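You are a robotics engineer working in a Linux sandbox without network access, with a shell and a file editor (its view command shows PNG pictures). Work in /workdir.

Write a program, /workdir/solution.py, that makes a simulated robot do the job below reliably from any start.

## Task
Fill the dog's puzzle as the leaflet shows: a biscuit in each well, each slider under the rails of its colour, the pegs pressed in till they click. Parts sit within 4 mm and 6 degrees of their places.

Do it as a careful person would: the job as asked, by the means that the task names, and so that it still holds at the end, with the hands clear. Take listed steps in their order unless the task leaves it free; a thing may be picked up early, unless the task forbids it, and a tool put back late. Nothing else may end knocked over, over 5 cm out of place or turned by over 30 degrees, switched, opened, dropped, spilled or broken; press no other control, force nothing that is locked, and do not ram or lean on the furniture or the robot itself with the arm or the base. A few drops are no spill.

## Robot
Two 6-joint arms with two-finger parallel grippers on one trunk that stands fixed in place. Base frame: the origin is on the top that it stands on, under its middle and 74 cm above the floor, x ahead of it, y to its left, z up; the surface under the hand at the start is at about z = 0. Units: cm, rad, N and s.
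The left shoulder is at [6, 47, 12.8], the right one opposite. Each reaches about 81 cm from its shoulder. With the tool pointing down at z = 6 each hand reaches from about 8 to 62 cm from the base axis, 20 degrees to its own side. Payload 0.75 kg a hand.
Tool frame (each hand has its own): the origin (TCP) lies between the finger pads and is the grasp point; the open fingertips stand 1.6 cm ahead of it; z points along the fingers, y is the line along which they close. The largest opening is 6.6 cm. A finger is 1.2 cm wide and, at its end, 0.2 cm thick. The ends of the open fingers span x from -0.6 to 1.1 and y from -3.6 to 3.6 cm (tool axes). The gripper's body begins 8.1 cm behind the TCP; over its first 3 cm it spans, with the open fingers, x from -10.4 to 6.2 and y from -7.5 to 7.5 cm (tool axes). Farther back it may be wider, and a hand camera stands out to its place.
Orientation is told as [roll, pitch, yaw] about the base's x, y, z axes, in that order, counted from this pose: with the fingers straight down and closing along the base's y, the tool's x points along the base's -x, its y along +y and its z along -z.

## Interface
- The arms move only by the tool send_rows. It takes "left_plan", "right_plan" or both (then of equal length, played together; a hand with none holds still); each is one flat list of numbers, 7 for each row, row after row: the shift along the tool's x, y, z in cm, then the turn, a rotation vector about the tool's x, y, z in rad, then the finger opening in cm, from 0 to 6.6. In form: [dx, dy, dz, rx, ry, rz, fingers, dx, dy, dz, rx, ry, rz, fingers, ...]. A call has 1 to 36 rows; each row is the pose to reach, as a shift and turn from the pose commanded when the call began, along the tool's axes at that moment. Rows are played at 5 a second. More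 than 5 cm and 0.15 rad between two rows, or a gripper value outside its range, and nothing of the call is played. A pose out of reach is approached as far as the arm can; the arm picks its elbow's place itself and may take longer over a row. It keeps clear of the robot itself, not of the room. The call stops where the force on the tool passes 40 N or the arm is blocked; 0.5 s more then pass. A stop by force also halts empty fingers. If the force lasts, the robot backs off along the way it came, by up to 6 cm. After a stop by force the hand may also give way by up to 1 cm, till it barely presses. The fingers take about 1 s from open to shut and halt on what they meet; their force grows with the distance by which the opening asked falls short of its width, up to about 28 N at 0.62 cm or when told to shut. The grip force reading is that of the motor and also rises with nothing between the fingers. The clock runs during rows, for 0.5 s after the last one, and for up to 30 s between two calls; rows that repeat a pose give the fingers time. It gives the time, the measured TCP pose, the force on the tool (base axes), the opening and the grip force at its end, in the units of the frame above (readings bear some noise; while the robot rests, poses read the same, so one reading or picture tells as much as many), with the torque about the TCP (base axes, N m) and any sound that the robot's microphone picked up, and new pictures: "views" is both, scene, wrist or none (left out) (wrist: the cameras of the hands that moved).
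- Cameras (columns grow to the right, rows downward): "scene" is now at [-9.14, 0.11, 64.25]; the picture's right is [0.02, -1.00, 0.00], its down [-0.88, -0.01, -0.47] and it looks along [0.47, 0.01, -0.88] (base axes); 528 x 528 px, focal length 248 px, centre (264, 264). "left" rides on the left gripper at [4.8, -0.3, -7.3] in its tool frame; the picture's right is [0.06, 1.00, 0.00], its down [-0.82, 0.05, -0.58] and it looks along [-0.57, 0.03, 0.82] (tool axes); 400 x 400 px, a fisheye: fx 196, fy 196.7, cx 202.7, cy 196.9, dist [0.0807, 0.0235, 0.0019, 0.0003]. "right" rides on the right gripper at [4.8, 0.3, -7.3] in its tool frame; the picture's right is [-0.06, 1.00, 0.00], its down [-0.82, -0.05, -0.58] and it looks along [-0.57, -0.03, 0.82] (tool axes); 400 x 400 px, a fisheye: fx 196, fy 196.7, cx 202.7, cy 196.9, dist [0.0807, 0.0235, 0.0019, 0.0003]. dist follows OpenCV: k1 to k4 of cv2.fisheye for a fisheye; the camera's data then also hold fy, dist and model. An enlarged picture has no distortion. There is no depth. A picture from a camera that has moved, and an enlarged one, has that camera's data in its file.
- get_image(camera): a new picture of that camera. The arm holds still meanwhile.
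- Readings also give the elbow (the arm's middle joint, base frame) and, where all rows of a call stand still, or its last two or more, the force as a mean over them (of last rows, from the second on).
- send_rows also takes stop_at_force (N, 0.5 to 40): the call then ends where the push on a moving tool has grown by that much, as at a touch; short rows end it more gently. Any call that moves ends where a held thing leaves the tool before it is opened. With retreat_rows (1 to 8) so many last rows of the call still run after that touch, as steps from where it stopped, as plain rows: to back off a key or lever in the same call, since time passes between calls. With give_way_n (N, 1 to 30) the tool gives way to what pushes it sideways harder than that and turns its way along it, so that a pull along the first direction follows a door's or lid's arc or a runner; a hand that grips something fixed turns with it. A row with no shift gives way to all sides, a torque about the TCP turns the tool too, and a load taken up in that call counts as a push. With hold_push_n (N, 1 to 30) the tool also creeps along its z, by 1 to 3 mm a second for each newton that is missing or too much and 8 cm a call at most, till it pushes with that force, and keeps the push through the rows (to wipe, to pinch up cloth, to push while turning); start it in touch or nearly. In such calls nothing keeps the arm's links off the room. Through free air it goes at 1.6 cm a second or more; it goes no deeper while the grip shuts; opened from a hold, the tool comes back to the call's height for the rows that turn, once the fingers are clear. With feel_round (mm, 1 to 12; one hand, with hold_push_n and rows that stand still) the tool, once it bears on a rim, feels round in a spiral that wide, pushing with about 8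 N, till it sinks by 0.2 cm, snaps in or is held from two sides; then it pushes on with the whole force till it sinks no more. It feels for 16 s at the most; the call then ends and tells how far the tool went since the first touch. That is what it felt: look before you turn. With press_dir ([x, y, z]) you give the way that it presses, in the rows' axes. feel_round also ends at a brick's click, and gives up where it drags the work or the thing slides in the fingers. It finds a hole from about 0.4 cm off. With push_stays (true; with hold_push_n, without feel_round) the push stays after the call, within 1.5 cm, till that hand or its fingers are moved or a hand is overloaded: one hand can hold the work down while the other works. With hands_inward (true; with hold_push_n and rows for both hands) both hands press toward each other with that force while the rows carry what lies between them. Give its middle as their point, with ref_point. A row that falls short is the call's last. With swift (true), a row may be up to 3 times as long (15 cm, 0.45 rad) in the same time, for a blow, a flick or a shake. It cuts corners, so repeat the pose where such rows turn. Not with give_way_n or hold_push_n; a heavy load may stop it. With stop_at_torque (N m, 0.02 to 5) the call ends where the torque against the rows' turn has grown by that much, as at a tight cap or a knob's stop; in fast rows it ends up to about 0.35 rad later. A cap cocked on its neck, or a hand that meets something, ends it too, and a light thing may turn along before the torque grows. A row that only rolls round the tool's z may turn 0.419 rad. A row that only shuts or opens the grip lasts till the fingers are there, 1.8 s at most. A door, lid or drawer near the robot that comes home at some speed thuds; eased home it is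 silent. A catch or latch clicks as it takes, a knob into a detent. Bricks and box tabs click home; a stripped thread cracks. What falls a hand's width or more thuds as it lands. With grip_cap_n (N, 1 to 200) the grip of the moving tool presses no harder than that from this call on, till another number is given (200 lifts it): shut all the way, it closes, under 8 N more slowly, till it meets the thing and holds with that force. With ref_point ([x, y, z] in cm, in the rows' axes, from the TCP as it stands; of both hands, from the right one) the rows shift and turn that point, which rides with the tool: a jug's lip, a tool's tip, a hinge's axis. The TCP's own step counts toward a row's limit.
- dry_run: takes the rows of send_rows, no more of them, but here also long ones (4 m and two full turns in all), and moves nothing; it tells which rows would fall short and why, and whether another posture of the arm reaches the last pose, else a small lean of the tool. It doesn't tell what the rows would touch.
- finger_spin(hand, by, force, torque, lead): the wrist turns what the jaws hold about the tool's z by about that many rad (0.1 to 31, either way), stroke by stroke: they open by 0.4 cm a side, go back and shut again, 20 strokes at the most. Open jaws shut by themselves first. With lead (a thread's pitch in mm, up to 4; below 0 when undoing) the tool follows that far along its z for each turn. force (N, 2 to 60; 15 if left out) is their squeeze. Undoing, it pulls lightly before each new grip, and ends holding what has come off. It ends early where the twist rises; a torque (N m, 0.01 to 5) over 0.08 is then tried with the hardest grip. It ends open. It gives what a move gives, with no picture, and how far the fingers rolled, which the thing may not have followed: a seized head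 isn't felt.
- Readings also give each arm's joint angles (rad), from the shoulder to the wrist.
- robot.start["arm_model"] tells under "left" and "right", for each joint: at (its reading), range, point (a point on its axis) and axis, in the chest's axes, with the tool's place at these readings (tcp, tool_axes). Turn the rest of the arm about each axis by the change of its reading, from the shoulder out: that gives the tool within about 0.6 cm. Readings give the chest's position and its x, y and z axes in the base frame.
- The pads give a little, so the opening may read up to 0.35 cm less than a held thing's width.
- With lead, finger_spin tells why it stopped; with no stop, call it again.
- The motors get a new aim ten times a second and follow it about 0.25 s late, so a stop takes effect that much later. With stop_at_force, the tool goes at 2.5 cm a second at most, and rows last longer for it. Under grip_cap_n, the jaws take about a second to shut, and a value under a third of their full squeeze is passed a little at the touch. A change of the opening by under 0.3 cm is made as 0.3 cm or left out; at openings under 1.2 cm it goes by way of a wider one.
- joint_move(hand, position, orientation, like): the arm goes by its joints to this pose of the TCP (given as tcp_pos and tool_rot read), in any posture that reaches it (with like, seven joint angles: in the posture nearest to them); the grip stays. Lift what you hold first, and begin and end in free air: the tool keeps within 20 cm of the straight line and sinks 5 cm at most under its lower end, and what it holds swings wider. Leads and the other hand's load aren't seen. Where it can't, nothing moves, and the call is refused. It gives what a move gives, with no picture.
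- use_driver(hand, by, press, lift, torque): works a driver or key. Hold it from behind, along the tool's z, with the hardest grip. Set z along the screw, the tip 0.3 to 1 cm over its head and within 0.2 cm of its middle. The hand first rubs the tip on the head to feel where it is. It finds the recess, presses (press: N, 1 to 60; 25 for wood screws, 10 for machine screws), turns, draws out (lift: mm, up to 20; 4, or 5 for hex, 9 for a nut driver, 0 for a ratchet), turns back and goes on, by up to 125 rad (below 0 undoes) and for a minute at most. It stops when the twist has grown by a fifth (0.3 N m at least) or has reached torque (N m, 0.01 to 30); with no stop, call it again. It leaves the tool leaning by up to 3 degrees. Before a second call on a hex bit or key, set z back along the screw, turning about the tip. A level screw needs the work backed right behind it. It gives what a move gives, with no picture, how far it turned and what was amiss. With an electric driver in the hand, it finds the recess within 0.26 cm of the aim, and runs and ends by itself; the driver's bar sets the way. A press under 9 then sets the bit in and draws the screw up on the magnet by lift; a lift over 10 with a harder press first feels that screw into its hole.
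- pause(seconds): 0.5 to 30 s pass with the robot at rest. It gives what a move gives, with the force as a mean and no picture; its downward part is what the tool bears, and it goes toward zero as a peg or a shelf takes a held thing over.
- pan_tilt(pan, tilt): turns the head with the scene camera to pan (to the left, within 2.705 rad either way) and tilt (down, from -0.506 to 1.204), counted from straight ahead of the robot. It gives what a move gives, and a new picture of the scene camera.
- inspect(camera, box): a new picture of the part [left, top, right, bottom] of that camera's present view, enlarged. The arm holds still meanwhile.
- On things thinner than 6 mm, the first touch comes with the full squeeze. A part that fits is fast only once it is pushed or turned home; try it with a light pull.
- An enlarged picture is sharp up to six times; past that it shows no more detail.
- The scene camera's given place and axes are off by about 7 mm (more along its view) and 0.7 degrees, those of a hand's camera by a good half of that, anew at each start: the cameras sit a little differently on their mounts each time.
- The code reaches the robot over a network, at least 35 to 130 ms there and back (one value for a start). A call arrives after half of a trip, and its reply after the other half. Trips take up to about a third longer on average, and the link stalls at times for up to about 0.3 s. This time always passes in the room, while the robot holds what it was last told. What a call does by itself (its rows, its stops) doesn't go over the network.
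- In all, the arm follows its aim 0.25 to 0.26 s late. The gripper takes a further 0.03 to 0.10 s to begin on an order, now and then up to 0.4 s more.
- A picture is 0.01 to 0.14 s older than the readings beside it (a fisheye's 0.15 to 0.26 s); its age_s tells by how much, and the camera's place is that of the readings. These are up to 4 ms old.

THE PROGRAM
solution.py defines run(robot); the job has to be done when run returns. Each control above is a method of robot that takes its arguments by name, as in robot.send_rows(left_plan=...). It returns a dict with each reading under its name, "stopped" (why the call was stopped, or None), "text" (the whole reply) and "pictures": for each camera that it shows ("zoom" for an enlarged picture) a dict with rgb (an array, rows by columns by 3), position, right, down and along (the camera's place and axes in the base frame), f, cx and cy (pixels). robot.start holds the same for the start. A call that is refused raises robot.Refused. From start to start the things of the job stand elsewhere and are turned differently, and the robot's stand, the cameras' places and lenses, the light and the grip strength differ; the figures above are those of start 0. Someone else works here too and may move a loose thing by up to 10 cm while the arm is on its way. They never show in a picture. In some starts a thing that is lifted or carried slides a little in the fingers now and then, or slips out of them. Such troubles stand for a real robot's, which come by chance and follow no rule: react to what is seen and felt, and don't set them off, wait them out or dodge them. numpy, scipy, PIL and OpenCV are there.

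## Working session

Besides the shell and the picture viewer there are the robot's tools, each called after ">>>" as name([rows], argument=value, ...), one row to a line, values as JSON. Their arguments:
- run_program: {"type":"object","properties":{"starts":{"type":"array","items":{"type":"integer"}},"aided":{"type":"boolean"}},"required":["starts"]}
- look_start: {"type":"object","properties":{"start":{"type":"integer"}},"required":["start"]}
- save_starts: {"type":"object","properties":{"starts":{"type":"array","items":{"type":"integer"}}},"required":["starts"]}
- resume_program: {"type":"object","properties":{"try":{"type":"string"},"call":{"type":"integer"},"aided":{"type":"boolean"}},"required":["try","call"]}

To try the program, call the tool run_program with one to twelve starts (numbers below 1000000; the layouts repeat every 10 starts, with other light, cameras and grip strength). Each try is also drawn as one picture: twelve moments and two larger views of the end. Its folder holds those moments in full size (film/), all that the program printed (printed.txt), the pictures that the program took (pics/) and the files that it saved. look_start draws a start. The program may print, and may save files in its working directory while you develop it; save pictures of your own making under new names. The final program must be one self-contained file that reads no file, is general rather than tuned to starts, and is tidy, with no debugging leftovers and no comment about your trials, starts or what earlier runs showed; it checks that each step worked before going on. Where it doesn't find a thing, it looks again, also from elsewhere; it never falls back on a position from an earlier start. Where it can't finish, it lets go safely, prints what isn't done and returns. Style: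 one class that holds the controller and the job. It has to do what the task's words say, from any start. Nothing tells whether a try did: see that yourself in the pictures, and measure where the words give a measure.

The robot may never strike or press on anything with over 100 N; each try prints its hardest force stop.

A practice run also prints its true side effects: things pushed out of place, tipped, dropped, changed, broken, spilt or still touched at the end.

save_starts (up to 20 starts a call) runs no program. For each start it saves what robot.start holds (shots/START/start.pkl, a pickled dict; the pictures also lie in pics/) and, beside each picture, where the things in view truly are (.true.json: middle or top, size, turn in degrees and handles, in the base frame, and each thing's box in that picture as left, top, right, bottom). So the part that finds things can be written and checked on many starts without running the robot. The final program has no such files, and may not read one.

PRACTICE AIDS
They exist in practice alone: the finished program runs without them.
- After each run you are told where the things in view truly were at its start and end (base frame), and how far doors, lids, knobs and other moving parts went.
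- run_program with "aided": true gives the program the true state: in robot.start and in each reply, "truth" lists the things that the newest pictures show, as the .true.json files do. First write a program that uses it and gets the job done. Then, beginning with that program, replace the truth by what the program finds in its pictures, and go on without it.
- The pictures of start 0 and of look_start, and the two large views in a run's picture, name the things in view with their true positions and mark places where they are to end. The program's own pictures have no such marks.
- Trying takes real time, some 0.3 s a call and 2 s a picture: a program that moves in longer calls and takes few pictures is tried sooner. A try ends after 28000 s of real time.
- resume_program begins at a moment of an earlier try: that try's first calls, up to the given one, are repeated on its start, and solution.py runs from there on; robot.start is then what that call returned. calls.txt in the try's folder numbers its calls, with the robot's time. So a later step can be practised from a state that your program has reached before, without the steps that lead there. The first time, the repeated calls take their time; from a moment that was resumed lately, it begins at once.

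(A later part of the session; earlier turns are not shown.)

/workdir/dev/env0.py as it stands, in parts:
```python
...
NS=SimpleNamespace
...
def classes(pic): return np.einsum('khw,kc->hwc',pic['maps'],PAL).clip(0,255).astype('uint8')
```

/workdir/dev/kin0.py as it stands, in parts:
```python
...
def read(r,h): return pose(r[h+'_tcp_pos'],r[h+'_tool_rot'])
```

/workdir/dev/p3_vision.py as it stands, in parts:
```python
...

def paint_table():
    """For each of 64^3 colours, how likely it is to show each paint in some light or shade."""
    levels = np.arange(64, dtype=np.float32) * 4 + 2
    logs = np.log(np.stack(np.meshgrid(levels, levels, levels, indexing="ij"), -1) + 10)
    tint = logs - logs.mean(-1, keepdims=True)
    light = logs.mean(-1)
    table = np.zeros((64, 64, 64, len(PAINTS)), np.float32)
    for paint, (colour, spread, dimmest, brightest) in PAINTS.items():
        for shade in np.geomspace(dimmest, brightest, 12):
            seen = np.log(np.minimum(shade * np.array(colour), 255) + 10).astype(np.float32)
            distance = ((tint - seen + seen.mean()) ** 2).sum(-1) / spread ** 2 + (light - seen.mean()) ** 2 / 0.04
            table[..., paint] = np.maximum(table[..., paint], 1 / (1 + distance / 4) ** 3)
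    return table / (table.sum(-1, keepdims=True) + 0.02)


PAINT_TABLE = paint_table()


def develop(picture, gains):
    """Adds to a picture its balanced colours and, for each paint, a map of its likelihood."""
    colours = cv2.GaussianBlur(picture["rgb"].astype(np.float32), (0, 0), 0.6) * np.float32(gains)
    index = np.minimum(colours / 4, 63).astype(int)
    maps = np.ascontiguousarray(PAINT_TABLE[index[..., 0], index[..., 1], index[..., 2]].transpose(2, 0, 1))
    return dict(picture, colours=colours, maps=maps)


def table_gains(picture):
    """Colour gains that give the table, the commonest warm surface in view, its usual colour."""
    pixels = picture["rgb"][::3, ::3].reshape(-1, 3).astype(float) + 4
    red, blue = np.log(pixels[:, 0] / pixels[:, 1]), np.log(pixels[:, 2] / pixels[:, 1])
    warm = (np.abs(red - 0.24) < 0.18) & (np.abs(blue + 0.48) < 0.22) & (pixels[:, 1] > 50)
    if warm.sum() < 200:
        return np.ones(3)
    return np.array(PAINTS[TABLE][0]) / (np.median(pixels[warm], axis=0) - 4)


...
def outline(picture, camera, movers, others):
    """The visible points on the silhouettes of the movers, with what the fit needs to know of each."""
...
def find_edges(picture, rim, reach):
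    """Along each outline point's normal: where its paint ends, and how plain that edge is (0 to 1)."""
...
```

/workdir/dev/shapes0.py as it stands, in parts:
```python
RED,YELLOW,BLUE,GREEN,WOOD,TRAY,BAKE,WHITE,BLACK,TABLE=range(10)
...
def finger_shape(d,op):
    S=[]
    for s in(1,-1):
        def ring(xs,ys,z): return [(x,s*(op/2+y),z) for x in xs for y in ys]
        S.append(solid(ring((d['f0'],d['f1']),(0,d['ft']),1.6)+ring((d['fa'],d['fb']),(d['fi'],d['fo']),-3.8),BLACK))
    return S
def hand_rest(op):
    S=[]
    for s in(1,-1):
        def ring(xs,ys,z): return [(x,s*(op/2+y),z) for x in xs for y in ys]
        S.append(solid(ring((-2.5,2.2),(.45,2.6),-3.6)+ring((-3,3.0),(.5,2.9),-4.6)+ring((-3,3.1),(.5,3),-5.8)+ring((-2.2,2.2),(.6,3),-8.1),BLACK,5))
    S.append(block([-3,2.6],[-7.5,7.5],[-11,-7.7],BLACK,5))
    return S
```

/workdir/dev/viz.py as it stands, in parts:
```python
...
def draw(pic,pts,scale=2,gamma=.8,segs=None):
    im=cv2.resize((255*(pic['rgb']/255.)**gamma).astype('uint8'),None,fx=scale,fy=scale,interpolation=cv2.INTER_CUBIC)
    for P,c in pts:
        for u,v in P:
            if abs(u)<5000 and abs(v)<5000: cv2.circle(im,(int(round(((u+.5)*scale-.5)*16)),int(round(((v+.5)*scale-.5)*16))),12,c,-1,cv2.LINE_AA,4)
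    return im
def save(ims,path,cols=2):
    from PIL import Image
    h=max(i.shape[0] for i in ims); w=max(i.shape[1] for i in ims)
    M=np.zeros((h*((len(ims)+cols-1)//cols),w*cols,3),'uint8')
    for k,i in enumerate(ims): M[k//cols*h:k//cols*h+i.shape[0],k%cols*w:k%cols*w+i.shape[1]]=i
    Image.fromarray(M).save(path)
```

```bash
cd /workdir; cat dev/shapes0.py; cat dev/env0.py; cat dev/viz.py; cat dev/mont.py; cat dev/kin0.py; cat dev/base0.py; cat dev/prep.py; cat solution.py
```

```text
RED,YELLOW,BLUE,GREEN,WOOD,TRAY,BAKE,WHITE,BLACK,TABLE=range(10)
D=dict(zt=2.95,zf=2.4,xc=4.0,ch=2.45,ri=1.86,ro=3.14,y0=.6,y1=6.3,rt=3.5,rb=3.0,wx=1.42,w0=1.2,w1=5.96,hy=7.7,hr=1.05,hi=.88,hc=.15,wz=.6,
  st=.5,sc=.3,sl=3.0,sw=2.3,kr=1.05,kc=.3,kh=3.0,
  br=.55,bx=1.55,by=.47,bw=.6,bh=1.2,bH=1.3,bc=.15,
  pr=1.35,pt=1.0,p1=4.85,p2=3.9,p3=3.6,ps=.8,pH=5.2,pb=1.0,
  so=1.6,sh=2.1,tz=.9)
WELLS={RED:(1,1),YELLOW:(1,-1),BLUE:(-1,1),GREEN:(-1,-1)}
def board_shape(d):
    S=[]
    for c,(sx,sy) in WELLS.items():
        for side in(1,-1):
            S.append(block([sx*d['xc']+side*d['ri'],sx*d['xc']+side*d['ro']],[sy*d['y0'],sy*d['y1']],[d['rb'],d['rt']],c))
    S.append(block([-8.5,8.5],[-13.5,13.5],[0,d['zf']],WOOD,.4))
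    for xs in([-8.5,-d['xc']-d['ch']],[-d['xc']+d['ch'],d['xc']-d['ch']],[d['xc']+d['ch'],8.5]):
        S.append(block(xs,[-13.5,13.5],[d['zf']-.01,d['zt']],WOOD,.4))
    return S
def slider_shape(d,c):
    l,w,k=d['sl'],d['sw'],d['sc']
    o=[(sx*a,sy*b) for sx in(1,-1) for sy in(1,-1) for a,b in((l,w-k),(l-k,w))]
    return [solid([(x,y,z) for x,y in o for z in(0,d['st'])],c),lathe([(d['kr'],d['st']),(d['kr'],d['kh']-d['kc']),(d['kr']-d['kc'],d['kh'])],c)]
def biscuit_shape(d):
    S=[lathe([(d['br'],0),(d['br'],d['bH']-.08),(d['br']-.08,d['bH'])],BAKE,sx*d['bx'],sy*d['by'],20) for sx in(1,-1) for sy in(1,-1)]
    w,c,h=d['bw'],d['bc'],d['bh']
    S.append(solid([(x,s*y,z) for x in(-d['bx'],d['bx']) for s in(1,-1) for y,z in((w-c,0.05),(w,c),(w,h-c),(w-c,h))],BAKE))
    return S
def peg_shape(d):
    return [lathe([(d['ps']-.15,0),(d['ps'],.15),(d['ps'],d['p3'])],WHITE),lathe([(d['pb'],d['p3']),(d['pr'],d['p2']),(d['pr'],d['p1']),(d['pt'],d['pH'])],WHITE)]
def tray_shape(d,a,b): return [block([-a/2,a/2],[-b/2,b/2],[0,d['tz']],TRAY,.4)]
def socket_shape(d): return [lathe([(d['so'],0),(d['so'],d['sh']-.9)],TRAY)]
PAINTS={RED:((125,17,12),.30,.25,2.2),YELLOW:((160,118,20),.20,.25,1.8),BLUE:((17,42,105),.25,.3,2.4),GREEN:((27,85,27),.25,.3,2.4),
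 WOOD:((105,60,27),.10,.2,2.2),TRAY:((37,42,45),.09,.6,2.2),BAKE:((175,130,66),.08,.35,1.5),WHITE:((195,186,168),.09,.42,1.4),BLACK:((17,15,13),.09,.15,1.7),TABLE:((148,117,75),.08,.35,1.6)}
EDGE_NOISE=1.0
D.update(f0=-.2,f1=.85,ft=.12,fa=-2.45,fb=2.0,fi=.55,fo=2.5)
def finger_shape(d,op):
    S=[]
    for s in(1,-1):
        def ring(xs,ys,z): return [(x,s*(op/2+y),z) for x in xs for y in ys]
        S.append(solid(ring((d['f0'],d['f1']),(0,d['ft']),1.6)+ring((d['fa'],d['fb']),(d['fi'],d['fo']),-3.8),BLACK))
    return S
def hand_rest(op):
    S=[]
    for s in(1,-1):
        def ring(xs,ys,z): return [(x,s*(op/2+y),z) for x in xs for y in ys]
        S.append(solid(ring((-2.5,2.2),(.45,2.6),-3.6)+ring((-3,3.0),(.5,2.9),-4.6)+ring((-3,3.1),(.5,3),-5.8)+ring((-2.2,2.2),(.6,3),-8.1),BLACK,5))
    S.append(block([-3,2.6],[-7.5,7.5],[-11,-7.7],BLACK,5))
    return S
import sys,json,pickle,time; sys.path.insert(0,'dev')
exec(open('dev/p1_geom.py').read()); exec(open('dev/shapes0.py').read()); exec(open('dev/p3_vision.py').read())
from viz import *
import kin0
np.set_printoptions(precision=3,suppress=True,linewidth=170)
NS=SimpleNamespace
def world(T,d=D):
    W=[];SB=board_shape(d);SK=biscuit_shape(d);SP=peg_shape(d);SS={n:slider_shape(d,i) for i,n in enumerate('red yellow blue green'.split())}
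    for t in T:
        n=t['name']; x,y,_=t['centre']; a=np.radians(t['yaw']); z=t['foot_top_z'][0]
        if n=='dog puzzle board': W.append(NS(shape=SB,pose=flat(x,y,0,a+np.pi/2)))
        elif n=='bone biscuit': W.append(NS(shape=SK,pose=flat(x,y,z,a)))
        elif n=='locking peg': W.append(NS(shape=SP,pose=flat(x,y,z,a)))
        elif n.endswith('slider'): W.append(NS(shape=SS[n.split()[0]],pose=flat(x,y,z,a)))
        elif n.endswith('board'): W.append(NS(shape=tray_shape(d,*t['size'][:2]),pose=flat(x,y,z,a)))
        else: continue
        W[-1].name=n
    return W
def show(pic,cam,things,others=[],scale=2,reach=3):
    rim=outline(pic,cam,things,others); e,pl=find_edges(pic,rim,reach)
    return draw(pic,[(rim.pixel,(255,0,255)),(e[pl>.25],(0,255,0))],scale)
PAL=np.array([(255,0,0),(255,255,0),(0,0,255),(0,255,0),(140,70,20),(70,90,120),(255,160,200),(255,255,255),(0,0,0),(170,170,120)],float)
def classes(pic): return np.einsum('khw,kc->hwc',pic['maps'],PAL).clip(0,255).astype('uint8')
import cv2, numpy as np
def draw(pic,pts,scale=2,gamma=.8,segs=None):
    im=cv2.resize((255*(pic['rgb']/255.)**gamma).astype('uint8'),None,fx=scale,fy=scale,interpolation=cv2.INTER_CUBIC)
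    for P,c in pts:
        for u,v in P:
            if abs(u)<5000 and abs(v)<5000: cv2.circle(im,(int(round(((u+.5)*scale-.5)*16)),int(round(((v+.5)*scale-.5)*16))),12,c,-1,cv2.LINE_AA,4)
    return im
def save(ims,path,cols=2):
    from PIL import Image
    h=max(i.shape[0] for i in ims); w=max(i.shape[1] for i in ims)
    M=np.zeros((h*((len(ims)+cols-1)//cols),w*cols,3),'uint8')
    for k,i in enumerate(ims): M[k//cols*h:k//cols*h+i.shape[0],k%cols*w:k%cols*w+i.shape[1]]=i
    Image.fromarray(M).save(path)
import sys
from PIL import Image, ImageDraw
def mont(files,out,cols=4,size=400):
    rows=(len(files)+cols-1)//cols
    M=Image.new('RGB',(cols*size,rows*size))
    for i,f in enumerate(files):
        im=Image.open(f).convert('RGB') if isinstance(f,str) else Image.fromarray(f)
        k=size/max(im.size); im=im.resize((int(im.width*k),int(im.height*k)),Image.LANCZOS)
        if isinstance(f,str): ImageDraw.Draw(im).text((3,3),f.split('/')[-1],fill=(255,0,255))
        M.paste(im,((i%cols)*size,(i//cols)*size))
    M.save(out)
if __name__=='__main__':
    mont(sys.argv[4:],sys.argv[1],int(sys.argv[2]),int(sys.argv[3]))
import numpy as np, pickle
from scipy.spatial.transform import Rotation as Rot
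np.set_printoptions(precision=3,suppress=True,linewidth=170)
R0=np.diag([-1.,1,-1])
def Rof(rpy): return Rot.from_euler('xyz',rpy).as_matrix()@R0
JI=[0,1,3,4,5,6]
def arm(start,h):
    m=start['arm_model'][h]; c=np.array(start['chest position'])
    ax=np.array(m['axis'])[JI]; ax/=np.linalg.norm(ax,axis=1)[:,None]
    T=np.eye(4); T[:3,:3]=Rot.from_matrix(np.array(m['tool_axes']).T).as_matrix(); T[:3,3]=m['tcp']+c
    return dict(at=np.array(m['at'])[JI],pt=np.array(m['point'])[JI]+c,ax=ax,T=T)
def fk(a,q):
    M=np.eye(4); P=[];A=[]
    for p,w,d in zip(a['pt'],a['ax'],q-a['at']):
        P.append(M[:3,:3]@p+M[:3,3]); A.append(M[:3,:3]@w)
        S=np.eye(4); S[:3,:3]=Rot.from_rotvec(w*d).as_matrix(); S[:3,3]=p-S[:3,:3]@p
        M=M@S
    T=M@a['T']; P=np.array(P);A=np.array(A)
    return T,np.vstack([np.cross(A,T[:3,3]-P).T,A.T])
def ik(a,T,q):
    q=np.array(q,float)
    for i in range(30):
        C,J=fk(a,q); e=np.r_[T[:3,3]-C[:3,3],Rot.from_matrix(T[:3,:3]@C[:3,:3].T).as_rotvec()]
        d=np.linalg.solve(J,e); q+=d*min(1,.3/max(1e-9,abs(d).max()))
        if abs(d).max()<1e-7: break
    return q
def pose(p,rpy):
    T=np.eye(4);T[:3,:3]=Rof(rpy);T[:3,3]=p;return T
def read(r,h): return pose(r[h+'_tcp_pos'],r[h+'_tool_rot'])
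import numpy as np, pickle, time, os
from scipy.spatial.transform import Rotation as Rot
R0=np.diag([-1.,1,-1])
def Rof(rpy): return Rot.from_euler('xyz',rpy).as_matrix()@R0
class B:
    def __init__(s,robot):
        s.r=robot; s.last=robot.start; s.log=[]
        s.cmd={h:(np.array(robot.start[h+'_tcp_pos'],float),Rof(robot.start[h+'_tool_rot'])) for h in('left','right')}
        s.open={h:6.6 for h in('left','right')}
    def rec(s,tag,r):
        s.log.append((tag,r)); 
        if 'left_tcp_pos' in r: s.last=r
        return r
    def rows(s,h,p,R,op,step=3.,hold=0):
        p0,Rc=s.cmd[h]
        d=Rc.T@(np.array(p,float)-p0); w=Rot.from_matrix(Rc.T@R).as_rotvec()
        n=max(1,int(np.ceil(max(np.linalg.norm(d)/step,np.linalg.norm(w)/.12))))
        rows=[[*(d*k/n),*(w*k/n),op] for k in range(1,n+1)]
        rows+= [rows[-1]]*hold
        return [float(x) for r in rows for x in r]
    def go(s,h,p,rpy=None,op=None,step=3.,hold=0,tag='',**kw):
        R=s.cmd[h][1] if rpy is None else Rof(rpy)
        op=s.open[h] if op is None else op
        r=s.r.send_rows(**{h+'_plan':s.rows(h,p,R,op,step,hold)},**kw)
        s.cmd[h]=(np.array(p,float),R); s.open[h]=op
        s.rec(tag or 'go',r)
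        e=np.array(r[h+'_tcp_pos'])-p; er=Rot.from_matrix(Rof(r[h+'_tool_rot'])@R.T).as_rotvec()
        print(tag,h,'t',r['t'],'cmd',np.round(p,2),'err',np.round(e,2),np.round(np.degrees(er),1),'F',r[h+'_wrist_force'],'op',r[h+'_opening'],r[h+'_gripper_force'],r['stopped'] or '')
        return r
    def pic(s,c,tag=''): return s.rec(tag or 'pic',s.r.get_image(camera=c))
    def zoom(s,c,b,tag=''): return s.rec(tag or 'zoom',s.r.inspect(camera=c,box=[int(x) for x in b]))
    def save(s): pickle.dump(s.log,open('log.pkl','wb'))
exec(open('dev/env0.py').read())
import os
if os.path.exists('dev/D.pkl'): D.update(pickle.load(open('dev/D.pkl','rb')))
if os.path.exists('dev/paints.py'): exec(open('dev/paints.py').read())
OUT={}
for run in ['007_start3','007_start9','007_start14','007_start27']:
    L=pickle.load(open(f'runs/{run}/log.pkl','rb'))
    W=world(L[0][1]['truth']); V=[]
    S=[list(r['pictures'].values())[0] for t,r in L if t=='scene']
    G={'scene':table_gains(S[0])}; P=[develop(p,G['scene']) for p in S]; cam=camera_pose(S[0])
    c=aim(P[0],cam,W,[],.04)
    f=fit(P[:1],c,[1,1,1,.02,.02,.02],W,[[0]*6]*len(W),[],(4,2.5))
    f=fit(P[1:],f.camera,[1,1,1,.02,.02,.02],W,[[.04,.04,0,0,0,.006]]*len(W),[],(8,4,2.5))
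    g=gap(f.camera,cam); print(run,'scene',g[:3],np.degrees(g[3:]),f.share.round(2))
    for w,q in zip(W,f.poses): w.pose=q
    V+=[dict(pic=p,cam=f.camera,h='scene',grp='scene',W=[w.pose for w in W]) for p in S[1:]]
    mount={}
    items=[]
    for t,r in L:
        if t=='go': last=r
        elif t in('pic','zoom'): items.append((last,list(r['pictures'].values())[0],t,r))
    for h in('right','left'):
        its=[i for i in items if i[0]['cmd'][0]==h]
        G[h]=table_gains(its[0][1])
        # mount from the first four pictures
        rel=None
        for last,p,t,r in its[:4]:
            p=develop(p,G[h]); cam=camera_pose(p); tool=kin0.read(last,h); op=last[h+'_opening']
            if rel is None: rel=nom=inv(cam)@tool
            fg=NS(shape=finger_shape(D,op),pose=rel); rest=NS(shape=hand_rest(op),pose=rel)
            f=fit([p],np.eye(4),[0]*6,[fg],[[.4,.4,.4,.007,.007,.007]],[rest],(20,12,6,3) if t=='pic' else (8,4,2.5))
            rel=f.poses[0]; g=gap(rel,nom); print('  mount',h,t,op,g[:3],np.degrees(g[3:]),f.share)
        mount[h]=rel
        for k,(last,p0,t,r) in enumerate(its):
            p=develop(p0,G[h]); cam=camera_pose(p); tool=kin0.read(last,h); op=last[h+'_opening']
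            hand=[NS(shape=finger_shape(D,op-.15)+hand_rest(op-.15),pose=cam@rel)]
            Wn=[NS(shape=w.shape,pose=w.pose,name=w.name) for w in W]
            for tt in r['truth']:
                if tt['name']=='red slider':
                    for w in Wn:
                        if w.name=='red slider' and norm(w.pose[:2,3]-tt['centre'][:2])>.5: w.pose=flat(*tt['centre'][:2],.9,np.radians(tt['yaw'])); print('  moved at',last['t'],last['left_tcp_pos'])
            if t=='pic':
                c=aim(p,cam,Wn,hand,.15); hand[0].pose=c@rel
                f=fit([p],c,[1,1,1,.05,.05,.05],Wn,[[.02,.02,0,0,0,.003]]*len(W),hand,(10,6,4,2.5)); c=f.camera; grp=(h,k)
            V.append(dict(pic=p0,cam=c,h=h,grp=grp,W=[w.pose for w in Wn],op=op,read=last,rel=rel,nomcam=cam,t=t,spread=f.spread[0],share=f.matched.sum()/f.expected.sum()))
    OUT[run]=dict(V=V,names=[w.name for w in W],truth=L[0][1]['truth'],G=G,mount=mount,start={k:v for k,v in L[0][1].items() if k!='pictures'})
pickle.dump(OUT,open('dev/views.pkl','wb'))
"""Fill the dog's puzzle: biscuits into the wells, sliders under their rails, pegs into the holes.

Lengths are in cm, angles in rad, poses are 4 x 4 matrices.
"""
from types import SimpleNamespace

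import cv2
import numpy as np
from scipy.spatial import ConvexHull
from scipy.spatial.transform import Rotation

inv = np.linalg.inv
norm = np.linalg.norm


# ---------------------------------------------------------------- poses

def shift(x=0.0, y=0.0, z=0.0):
    pose = np.eye(4)
    pose[:3, 3] = x, y, z
    return pose


def turn(x=0.0, y=0.0, z=0.0):
    pose = np.eye(4)
    pose[:3, :3] = cv2.Rodrigues(np.array([x, y, z], float))[0]
    return pose


def flat(x, y, z, yaw):
    return shift(x, y, z) @ turn(z=yaw)


def apply(pose, points):
    return np.asarray(points, float) @ pose[:3, :3].T + pose[:3, 3]


def unit(vectors):
    return vectors / np.maximum(norm(vectors, axis=-1, keepdims=True), 1e-9)


def yaw_of(pose):
    return np.arctan2(pose[1, 0] - pose[0, 1], pose[0, 0] + pose[1, 1])


def wrap(angle, period=2 * np.pi):
    return (angle + period / 2) % period - period / 2


def gap(pose, other):
    """The shift and the rotation vector, in world axes, that lead from other to pose."""
    spin = Rotation.from_matrix(pose[:3, :3] @ other[:3, :3].T).as_rotvec()
    return np.r_[pose[:3, 3] - other[:3, 3], spin]


def nudged(pose, step):
    """The pose shifted by step[:3] and turned about its origin by step[3:], in world axes."""
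    moved = turn(*step[3:]) @ pose
    moved[:3, 3] = pose[:3, 3] + step[:3]
    return moved


# ---------------------------------------------------------------- cameras

def camera_pose(picture):
    axes = np.array([picture["right"], picture["down"], picture["along"]], float).T
    pose = shift(*picture["position"])
    pose[:3, :3] = Rotation.from_matrix(axes).as_matrix()
    return pose


def fisheye_radius(angle, dist):
    return angle * np.polyval([*dist[::-1], 1.0], angle ** 2)


def project(picture, points):
    """Array coordinates (column, row) of points given in the camera's axes."""
    f = np.array([picture["f"], picture.get("fy", picture["f"])])
    centre = np.array([picture["cx"], picture["cy"]]) - 0.5
    if "dist" not in picture:
        return points[..., :2] / np.maximum(points[..., 2:], 1e-3) * f + centre
    off_axis = np.maximum(norm(points[..., :2], axis=-1, keepdims=True), 1e-9)
    angle = np.arctan2(off_axis, points[..., 2:])
    return points[..., :2] / off_axis * fisheye_radius(angle, picture["dist"]) * f + centre


def rays_of(picture, pixels):
    """Unit directions in the camera's axes of array coordinates (column, row)."""
    f = np.array([picture["f"], picture.get("fy", picture["f"])])
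    plane = (np.asarray(pixels, float) + 0.5 - [picture["cx"], picture["cy"]]) / f
    radius = norm(plane, axis=-1, keepdims=True)
    if "dist" in picture:
        table = np.linspace(0, 1.6, 400)
        angle = np.interp(radius, fisheye_radius(table, picture["dist"]), table)
    else:
        angle = np.arctan(radius)
    return np.concatenate([unit(plane) * np.sin(angle), np.cos(angle)], axis=-1)


def sample(image, pixels):
    """Bilinear samples of a float32 image at an (n, m, 2) array of coordinates."""
    return cv2.remap(image, pixels.astype(np.float32), None, cv2.INTER_LINEAR,
                     borderMode=cv2.BORDER_REPLICATE)


def in_frame(picture, pixels, margin=3):
    rows, columns = picture["rgb"].shape[:2]
    inside = (pixels >= margin).all(-1) & (pixels < [columns - margin, rows - margin]).all(-1)
    if "dist" in picture:
        inside &= norm(pixels - [picture["cx"], picture["cy"]], axis=-1) < 1.15 * picture["f"]
    return inside


# ---------------------------------------------------------------- solids

def solid(corners, paint, spacing=0.2):
    """A convex solid: its bounding planes, and points along its edges with the two faces there."""
    corners = np.asarray(corners, float)
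    hull = ConvexHull(corners)
    normals = hull.equations[:, :3]
    marks = []
    for face, (triangle, neighbours) in enumerate(zip(hull.simplices, hull.neighbors)):
        for k, other in enumerate(neighbours):
            if other > face and normals[face] @ normals[other] < 1 - 1e-6:
                a, b = corners[np.delete(triangle, k)]
                count = max(1, round(norm(b - a) / spacing))
                marks += [np.r_[a + (b - a) * (i + 0.5) / count, (b - a) / count, normals[face], normals[other]]
                          for i in range(count)]
    middle = (corners.min(0) + corners.max(0)) / 2
    return SimpleNamespace(paint=paint, planes=np.unique(hull.equations.round(6) + 0.0, axis=0), corners=corners,
                           marks=np.array(marks), middle=middle, radius=norm(corners - middle, axis=1).max())


def block(xs, ys, zs, paint, spacing=0.2):
    return solid([(x, y, z) for x in xs for y in ys for z in zs], paint, spacing)


def lathe(profile, paint, x=0.0, y=0.0, sides=32):
    """A convex solid of revolution about an upright axis; the profile lists (radius, height)."""
    angles = np.arange(sides) * 2 * np.pi / sides
    return solid([(x + r * np.cos(a), y + r * np.sin(a), z) for r, z in profile for a in angles], paint)


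def entry_depths(body, eye, directions):
    """How far each ray from the eye runs till it enters a solid (infinite if it misses)."""
    depths = np.full(len(directions), np.inf)
    to_middle = body.middle - eye
    near = np.flatnonzero((directions @ to_middle) ** 2 > to_middle @ to_middle - body.radius ** 2)
    if len(near):
        slope = directions[near] @ body.planes[:, :3].T
        slope[np.abs(slope) < 1e-9] = 1e-9
        cross = -(body.planes[:, :3] @ eye + body.planes[:, 3]) / slope
        enter = np.where(slope < 0, cross, -np.inf).max(1)
        leave = np.where(slope > 0, cross, np.inf).min(1)
        depths[near] = np.where((enter < leave) & (enter > 0), enter, np.inf)
    return depths


def cast(things, eye, directions):
    """For rays from the eye: depth of the first hit, index of the thing and of the paint (-1 if none)."""
    depth = np.full(len(directions), np.inf)
    owner = np.full(len(directions), -1)
    paint = np.full(len(directions), -1)
    for index, thing in enumerate(things):
        local_eye = apply(inv(thing.pose), eye)
        local = directions @ thing.pose[:3, :3]
        for body in thing.shape:
            hit = entry_depths(body, local_eye, local)
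            closer = hit < depth
            depth[closer], owner[closer], paint[closer] = hit[closer], index, body.paint
    return depth, owner, paint
import numpy as np, pickle, time, os
from scipy.spatial.transform import Rotation as Rot
R0=np.diag([-1.,1,-1])
def Rof(rpy): return Rot.from_euler('xyz',rpy).as_matrix()@R0
class B:
    def __init__(s,robot):
        s.r=robot; s.last=robot.start; s.log=[]
        s.cmd={h:(np.array(robot.start[h+'_tcp_pos'],float),Rof(robot.start[h+'_tool_rot'])) for h in('left','right')}
        s.open={h:6.6 for h in('left','right')}
    def rec(s,tag,r):
        s.log.append((tag,r)); 
        if 'left_tcp_pos' in r: s.last=r
        return r
    def rows(s,h,p,R,op,step=3.,hold=0):
        p0,Rc=s.cmd[h]
        d=Rc.T@(np.array(p,float)-p0); w=Rot.from_matrix(Rc.T@R).as_rotvec()
        n=max(1,int(np.ceil(max(np.linalg.norm(d)/step,np.linalg.norm(w)/.12))))
        rows=[[*(d*k/n),*(w*k/n),op] for k in range(1,n+1)]
        rows+= [rows[-1]]*hold
        return [float(x) for r in rows for x in r]
    def go(s,h,p,rpy=None,op=None,step=3.,hold=0,tag='',**kw):
        R=s.cmd[h][1] if rpy is None else Rof(rpy)
        op=s.open[h] if op is None else op
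        r=s.r.send_rows(**{h+'_plan':s.rows(h,p,R,op,step,hold)},**kw)
        s.cmd[h]=(np.array(p,float),R); s.open[h]=op
        s.rec(tag or 'go',r)
        e=np.array(r[h+'_tcp_pos'])-p; er=Rot.from_matrix(Rof(r[h+'_tool_rot'])@R.T).as_rotvec()
        print(tag,h,'t',r['t'],'cmd',np.round(p,2),'err',np.round(e,2),np.round(np.degrees(er),1),'F',r[h+'_wrist_force'],'op',r[h+'_opening'],r[h+'_gripper_force'],r['stopped'] or '')
        return r
    def pic(s,c,tag=''): return s.rec(tag or 'pic',s.r.get_image(camera=c))
    def zoom(s,c,b,tag=''): return s.rec(tag or 'zoom',s.r.inspect(camera=c,box=[int(x) for x in b]))
    def save(s): pickle.dump(s.log,open('log.pkl','wb'))
def run(robot):
    b=B(robot); st=robot.start; b.rec('start',st)
    import builtins; pr=builtins.print; builtins.print=lambda *a,**k:None
    sc=st['pictures']['scene']; cam=camera_pose(sc)
    T=st['truth']; get=lambda n:[t for t in T if t['name']==n]
    bd=get('dog puzzle board')[0]; Bp=flat(*bd['centre'][:2],0,np.radians(bd['yaw']+90)); by=yaw_of(Bp)
    def go(h,p,yaw,tilt,op=None,pic=True,zoom=None):
        R=(turn(z=yaw)@turn(y=-np.radians(tilt)))[:3,:3]
        r=b.go(h,np.array(p,float),Rot.from_matrix(R).as_euler('xyz'),op=op,hold=2)
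        b.log[-1]=('go',dict(r,cmd=(h,b.cmd[h])))
        if r['stopped']: pr(r['text'])
        if pic: b.pic(h,'pic')
        if zoom: b.zoom(h,zoom,'zoom')
    go('left',[25,35,22],-.5,0,pic=False); go('right',[22,-42,24],0,10,pic=False)
    b.pic('scene','scene')
    for n in('dog puzzle board','slider board','biscuit board'):
        u,v=project(sc,apply(inv(cam),get(n)[0]['centre'])); w=sc['f']*(.5 if 'dog' in n else .42)
        b.zoom('scene',[u-w/2,v-w/2,u+w/2,v+w/2],'scene')
    Z=[120,110,290,280]
    go('right',[24,-20,24],.5,10,pic=False)
    go('right',[30,-8,18],1.,10,zoom=Z); go('right',[30,-8,18],1.,10,op=2.5,zoom=Z)
    for t in get('bone biscuit')[::2]: go('right',np.add(t['centre'],[0,0,5]),np.radians(t['yaw']),20,zoom=Z)
    go('right',[22,-28,12],0,20,pic=False)
    for t in get('locking peg')[::3]: go('right',np.add(t['centre'],[0,0,7.5]),.3,20,zoom=Z)
    go('right',[24,-18,14],1,20,pic=False)
    for x,y,z,t in((-4,-7.7,10,0),(4,-3.6,8,20),(4,7.7,10,25),(-4,3.6,8,20)): go('right',apply(Bp,[x,y,z]),by+np.pi/2,t,zoom=Z if t==20 else None)
    go('right',[22,-30,20],0,10,pic=False)
    go('left',[32,30,18],0,0,zoom=Z); go('left',[32,30,18],0,0,op=2.5,zoom=Z)
    for n,t in(('red',0),('green',25)): go('left',np.add(get(n+' slider')[0]['centre'],[0,0,6]),-np.pi/2,t,zoom=Z)
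    go('left',[22,16,12],-np.pi/2,10,pic=False)
    for x,y,z,t in((4,10,8.5,0),(-4,10,8.5,20),(-4,-10,9,30),(4,-10,9,30)): go('left',apply(Bp,[x,y,z]),by-np.pi/2,t)
    b.save()
```

```bash
cd /workdir; python - <<'E'
import re
s=open('dev/p3_vision.py').read()
a=s.index('def paint_table'); b=s.index('PAINT_TABLE = ')
s=s[:a]+'''def paint_table():
    """For each of 64^3 colours, how likely it is to show each paint in some light or shade."""
    levels = np.arange(64, dtype=np.float32) * 4 + 2
    logs = np.log(np.stack(np.meshgrid(levels, levels, levels, indexing="ij"), -1) + 10)
    light = logs.mean(-1)
    tint = logs - light[..., None]
    table = np.zeros((64, 64, 64, len(PAINTS)), np.float32)
    for paint, (spread, shades) in PAINTS.items():
        known = np.log(np.array(shades) + 10.0)
        known_light = known.mean(1)
        due = np.stack([np.interp(light, known_light, channel - known_light) for channel in known.T], -1)
        beyond = light - np.clip(light, known_light[0], known_light[-1])
        distance = ((tint - due) ** 2).sum(-1) / spread ** 2 + beyond ** 2 / 0.02
        table[..., paint] = 1 / (1 + distance / 4) ** 3
    return table / (table.sum(-1, keepdims=True) + 0.02)


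'''+s[b:]
s=s.replace('np.array(PAINTS[TABLE][0])','np.array(TABLE_COLOUR)')
open('dev/p3_vision.py','w').write(s)
s=open('dev/shapes0.py').read()
a=s.index('PAINTS={'); b=s.index('EDGE_NOISE')
s=s[:a]+'''TABLE_COLOUR=(148,117,75)
PAINTS = {
    RED: (0.20, [(46, 3, 2), (79, 6, 4), (117, 13, 8), (157, 25, 18), (190, 55, 45)]),
    YELLOW: (0.16, [(56, 35, 2), (106, 71, 6), (149, 106, 13), (181, 137, 25), (235, 190, 55)]),
    BLUE: (0.22, [(2, 7, 29), (6, 18, 52), (13, 35, 85), (27, 56, 118), (60, 95, 175)]),
    GREEN: (0.22, [(5, 26, 4), (12, 47, 10), (22, 74, 20), (40, 105, 38), (75, 145, 70)]),
    WOOD: (0.10, [(22, 8, 3), (55, 25, 8), (94, 51, 20), (118, 69, 32), (165, 110, 70)]),
    TRAY: (0.08, [(18, 20, 19), (33, 37, 37), (49, 54, 56), (75, 82, 86)]),
    BAKE: (0.07, [(55, 34, 9), (77, 49, 16), (135, 95, 45), (184, 139, 72), (245, 198, 115)]),
    WHITE: (0.08, [(70, 63, 52), (146, 133, 112), (204, 193, 174), (255, 250, 240)]),
    BLACK: (0.10, [(0, 0, 0), (7, 5, 4), (11, 9, 7), (25, 22, 18)]),
    TABLE: (0.07, [(70, 50, 26), (99, 73, 40), (145, 112, 68), (177, 144, 96), (220, 182, 130)]),
}
'''+s[b:]
open('dev/shapes0.py','w').write(s)
E
cat > /tmp/t1.py <<'E'
exec(open('dev/env0.py').read())
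O=pickle.load(open('dev/views.pkl','rb'))
ims=[]
for run,o in O.items():
    V=[v for v in o['V'] if v['h']!='scene' and v['t']=='pic']
    for k in (0,2,7,13):
        v=V[k]; p=develop(v['pic'],o['G'][v['h']])
        ims.append(np.hstack([cv2.resize(p['rgb'],(240,240)),cv2.resize(classes(p),(240,240))]))
save(ims,'/tmp/a.png',4)
E
python /tmp/t1.py
```

```text
(no output)
```

View /tmp/a.png

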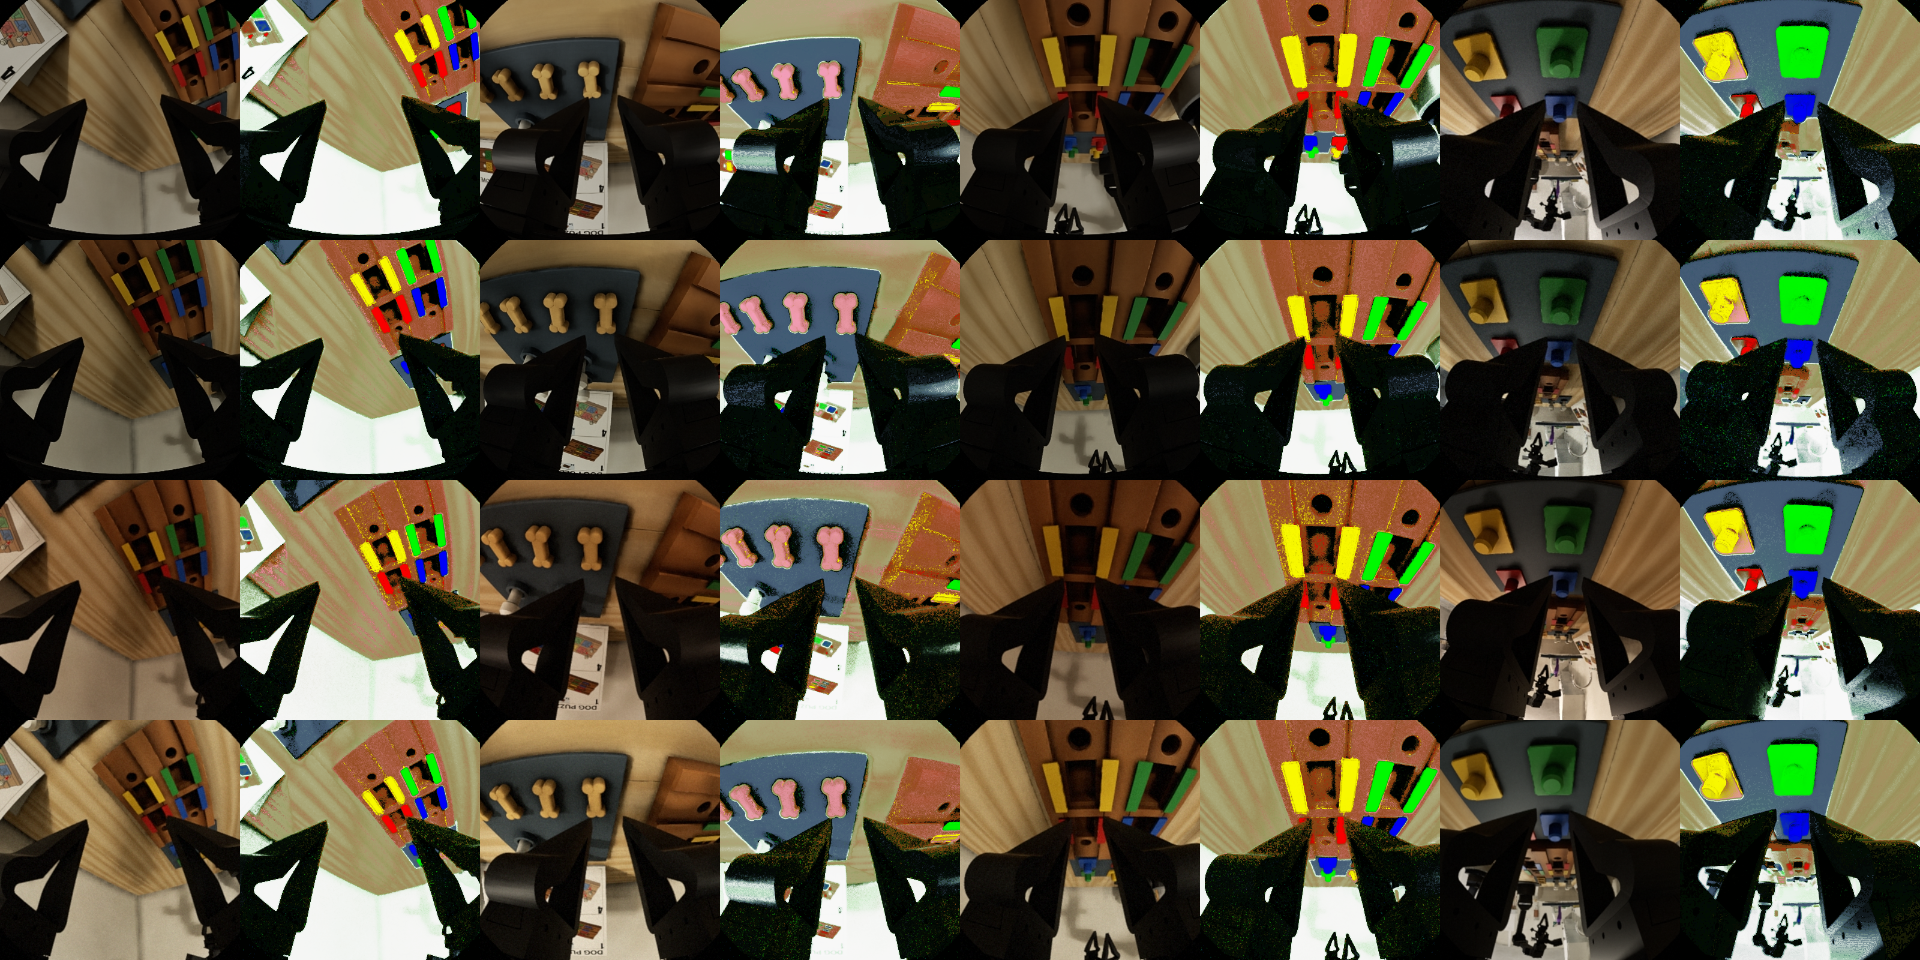

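```bash
cd /workdir; time python dev/prep.py; cat dev/ba0.py | head -60
```

```text
007_start3 scene [ 0.414 -0.025 -1.527] [ 0.389 -0.668 -0.619] [0.83 0.87 0.86 0.81 0.99 0.79 0.91 0.8  1.   0.56 0.6  0.53 0.64 0.56 0.89]
  mount right pic 6.6 [ 0.25   0.165 -0.264] [-0.072  0.022  0.035] [0.721]
  mount right zoom 6.6 [ 0.275  0.095 -0.111] [-0.394  0.247  0.578] [0.665]
  mount right pic 2.48 [ 0.265  0.227 -0.498] [-0.391  0.168  0.317] [0.637]
  mount right zoom 2.48 [ 0.273  0.139 -0.302] [-0.444  0.195  0.42 ] [0.525]
  mount left pic 6.6 [-0.029  0.765 -0.999] [ 0.031  0.024 -0.033] [0.784]
  mount left zoom 6.6 [-0.018  0.723 -0.899] [-0.072 -0.052 -0.001] [0.639]
  mount left pic 2.47 [-0.038  0.812 -1.288] [ 0.205 -0.115 -0.008] [0.736]
  mount left zoom 2.47 [-0.026  0.765 -1.111] [ 0.348 -0.186  0.2  ] [0.646]
007_start9 scene [-1.291 -0.195  0.725] [ 0.718 -1.229  0.178] [0.82 0.9  0.92 0.87 0.94 0.87 0.91 0.82 0.95 0.59 0.59 0.59 0.59 0.93 0.71]
  mount right pic 6.61 [-0.189 -0.009 -0.339] [ 0.279 -0.064 -0.258] [0.833]
  mount right zoom 6.61 [-0.178 -0.082 -0.175] [ 0.044 -0.338 -0.473] [0.67]
  mount right pic 2.49 [-0.195  0.004 -0.476] [ 0.218 -0.297 -0.435] [0.726]
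  mount right zoom 2.49 [-0.182 -0.05  -0.283] [ 0.397 -0.418 -0.437] [0.629]
  mount left pic 6.61 [ 0.104  0.368 -0.156] [-0.102  0.02   0.029] [0.83]
  mount left zoom 6.61 [0.132 0.299 0.058] [-0.417 -0.377 -0.059] [0.718]
  mount left pic 2.55 [ 0.1    0.375 -0.298] [-0.24  -0.377  0.156] [0.738]
  mount left zoom 2.55 [ 0.097  0.367 -0.278] [-0.11  -0.479  0.138] [0.684]
007_start14 scene [-1.262 -0.123  0.451] [ 0.479 -0.955  0.023] [0.72 0.8  0.88 0.77 0.98 0.83 0.87 0.82 0.96 0.51 0.55 0.54 0.59 0.52 0.54]
  mount right pic 6.6 [-0.151  0.337 -1.036] [-0.01  -0.036 -0.104] [0.544]
  mount right zoom 6.6 [-0.134  0.414 -1.038] [-0.134 -0.119 -0.209] [0.444]
  mount right pic 2.48 [-0.031  0.625 -2.261] [-0.165  0.045  0.324] [0.397]
  mount right zoom 2.48 [-0.016  0.646 -2.357] [-0.212 -0.014  0.221] [0.214]
  mount left pic 6.6 [ 0.502  0.332 -0.425] [0.015 0.089 0.322] [0.487]
  mount left zoom 6.6 [ 0.508  0.278 -0.308] [-0.016  0.148  0.352] [0.406]
  mount left pic 2.47 [ 0.372  0.568 -1.482] [ 0.092  0.121 -0.057] [0.539]
  mount left zoom 2.47 [ 0.368  0.556 -1.435] [ 0.145  0.175 -0.483] [0.509]
007_start27 scene [-0.82   0.433 -0.177] [ 0.03  -0.43  -0.082] [0.8  0.8  0.8  0.81 0.97 0.72 0.76 0.78 0.87 0.51 0.52 0.49 0.55 0.67 0.7 ]
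  mount right pic 6.6 [ 0.631  0.334 -0.85 ] [ 0.055  0.096 -0.017] [0.649]
  mount right zoom 6.6 [ 0.656  0.276 -0.699] [-0.059  0.227  0.273] [0.485]
  mount right pic 2.52 [ 0.654  0.352 -0.994] [0.092 0.236 0.222] [0.624]
  mount right zoom 2.52 [ 0.659  0.292 -0.845] [ 0.335  0.158 -0.085] [0.498]
  mount left pic 6.6 [-0.767 -0.044 -1.121] [ 0.297 -0.13   0.218] [0.831]
  mount left zoom 6.6 [-0.714 -0.139 -0.702] [-0.087 -0.654 -0.664] [0.747]
  mount left pic 2.54 [-0.798  0.018 -1.422] [ 0.223 -0.677 -0.43 ] [0.645]
  mount left zoom 2.54 [-0.784  0.01  -1.414] [ 0.75  -0.732 -0.184] [0.519]
  moved at 44.9 [20.2, 21.78, 9.06]
  moved at 44.9 [20.2, 21.78, 9.06]
  moved at 47.0 [29.23, 31.33, 8.99]
  moved at 47.0 [29.23, 31.33, 8.99]
  moved at 51.3 [28.97, 11.8, 8.91]
  moved at 53.0 [21.33, 11.77, 8.19]
  moved at 55.4 [21.21, -8.14, 9.5]
  moved at 57.1 [29.09, -8.23, 9.54]
import numpy as np, json
from scipy.optimize import least_squares
from scipy.spatial.transform import Rotation as Rot
P='runs/003_start0/pics/'
names='zt zf xc ri ro y0 y1 wx w0 w1 hy'.split()
x0=[3.2,2.4,3.7,1.7,3.0,.6,6.4,1.6,1.1,5.9,7.8]
def rail(sx,sy,side,pts): # side +1: far rail; pts far-left, far-right, near-right, near-left
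    out=[]
    for (fx,ly),p in zip(((1,1),(1,-1),(-1,-1),(-1,1)),pts):
        if p is None: continue
        out.append((lambda d,fx=fx,ly=ly:(sx*d['xc']+side*(d['ro'] if fx==side else d['ri']),sy*(d['y1'] if ly==sy else d['y0']),3.5),p))
    return out
def well(sx,sy,pts):
    return [(lambda d,fx=fx,ly=ly:(sx*d['xc']+fx*d['wx'],sy*(d['w1'] if ly==sy else d['w0']),d['zf']),p) for (fx,ly),p in zip(((1,1),(1,-1),(-1,-1),(-1,1)),pts) if p]
def hole(sx,sy,p): return [(lambda d:(sx*d['xc'],sy*d['hy'],d['zf']),p)]
o1=[(lambda d:(8.5,13.5,d['zt']),(75,154)),(lambda d:(-8.5,13.5,d['zt']),(86,666)),(lambda d:(-8.5,13.5,0),(100,692)),
    (lambda d:(8.5,-13.5,d['zt']),(1394-800+318,78)),(lambda d:(-8.5,-13.5,d['zt']),(1503-800+318,575)),(lambda d:(-8.5,-13.5,0),(1486-800+318,604))]
o1+=rail(1,1,1,[(302,161),(481,146),(483,180),(303,194)])+rail(1,1,-1,[(312,300),(498,285),(501,322),(313,337)])
o1+=rail(-1,1,1,[(319,391),(509,374),(512,411),(320,428)])+rail(-1,1,-1,[(330,548),(528,530),(531,571),(332,588)])
o1+=rail(1,-1,1,[(519,141),(697,125),(703,158),(522,175)])+rail(1,-1,-1,[(537,281),(722,264),(728,299),(540,317)])
o1+=rail(-1,-1,1,[(548,370),(737,353),(743,389),(552,407)])+rail(-1,-1,-1,[(569,526),(764,507),(770,546),(572,565)])
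o1+=hole(1,1,(266,269))+hole(-1,1,(280,506))+hole(1,-1,(752,224))+hole(-1,-1,(1277-800+318,459))
o1+=well(1,1,[(317,223),(468,209),None,None])+well(-1,1,[(335,457),(495,442),None,None])+well(-1,-1,[(571,435),(728,420),None,(582,517)])
o2=rail(-1,-1,-1,[(1343,1459),(1333,1137),(1418,1126),(1405,1457)])+rail(-1,-1,1,[(1110,1486),(1031,1193),(1106,1179),(1166,1479)])+rail(1,-1,-1,[(970,1468),(863,1221),(934,1208),None])
o2+=well(-1,-1,[(1189,1430),(1143,1191),(1303,1164),(1312,1415)])+hole(-1,-1,(1207,1050))
o3=rail(-1,-1,1,[(537,1188),(226,1240),(201,1160),(534,1098)])+rail(1,-1,-1,[(542,1351),(274,1388),(255,1329),(540,1286)])+rail(1,-1,1,[(546,1540),(328,1562),(316,1520),(545,1497)])
o3+=well(-1,-1,[(482,1075),(228,1123),(164,903),(474,827)])+hole(-1,-1,(100,1036))
V=[('001',o1,(0,0),528/800),('019',o2,(800,800),.5),('012',o3,(0,800),.5)]
Rb=Rot.from_euler('z',6,degrees=True).as_matrix(); tb=np.array([20.5,-.9,0])
def res(x):
    d=dict(zip(names,x)); r=[]
    for i,(n,o,off,s) in enumerate(V):
        c=json.load(open(P+n+'_zoom.json')); e=x[len(names)+6*i:][:6]
        R=Rot.from_rotvec(e[:3]).as_matrix()@np.array([c['right'],c['down'],c['along']]).T; t=np.array(c['position'])+e[3:]
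        for f,p in o:
            q=R.T@(Rb@np.array(f(d))+tb-t)
            r+=[c['f']*q[0]/q[2]+c['cx']-(p[0]-off[0]+.5)*s,c['f']*q[1]/q[2]+c['cy']-(p[1]-off[1]+.5)*s]
    return np.array(r)
s=least_squares(res,x0+[0]*18)
print(dict(zip(names,s.x.round(3))),np.std(s.fun))
for i in range(3): e=s.x[len(names)+6*i:][:6]; print(np.degrees(e[:3]).round(2),e[3:].round(2))
real	0m11.354s
user	0m21.057s
sys	0m0.215s
```

```bash
cd /workdir; cat > /tmp/t2.py <<'E'
exec(open('dev/env0.py').read())
O=pickle.load(open('dev/views.pkl','rb'))
ims=[]
for run in ['007_start9','007_start14']:
    o=O[run]
    V=[v for v in o['V'] if v['h']=='left'][:4]
    for v in V[1:]:
        p=develop(v['pic'],o['G'][v['h']])
        fg=NS(shape=finger_shape(D,v['op']),pose=v['rel']); rest=NS(shape=hand_rest(v['op']),pose=v['rel'])
        rim=outline(p,np.eye(4),[fg],[rest]); e,pl=find_edges(p,rim,6)
        ims.append(draw(p,[(rim.pixel,(255,0,255)),(e[pl>.25],(0,255,0))],600/p['rgb'].shape[0],gamma=.5))
save(ims,'/tmp/a.png',3)
E
python /tmp/t2.py
```

```text
(no output)
```

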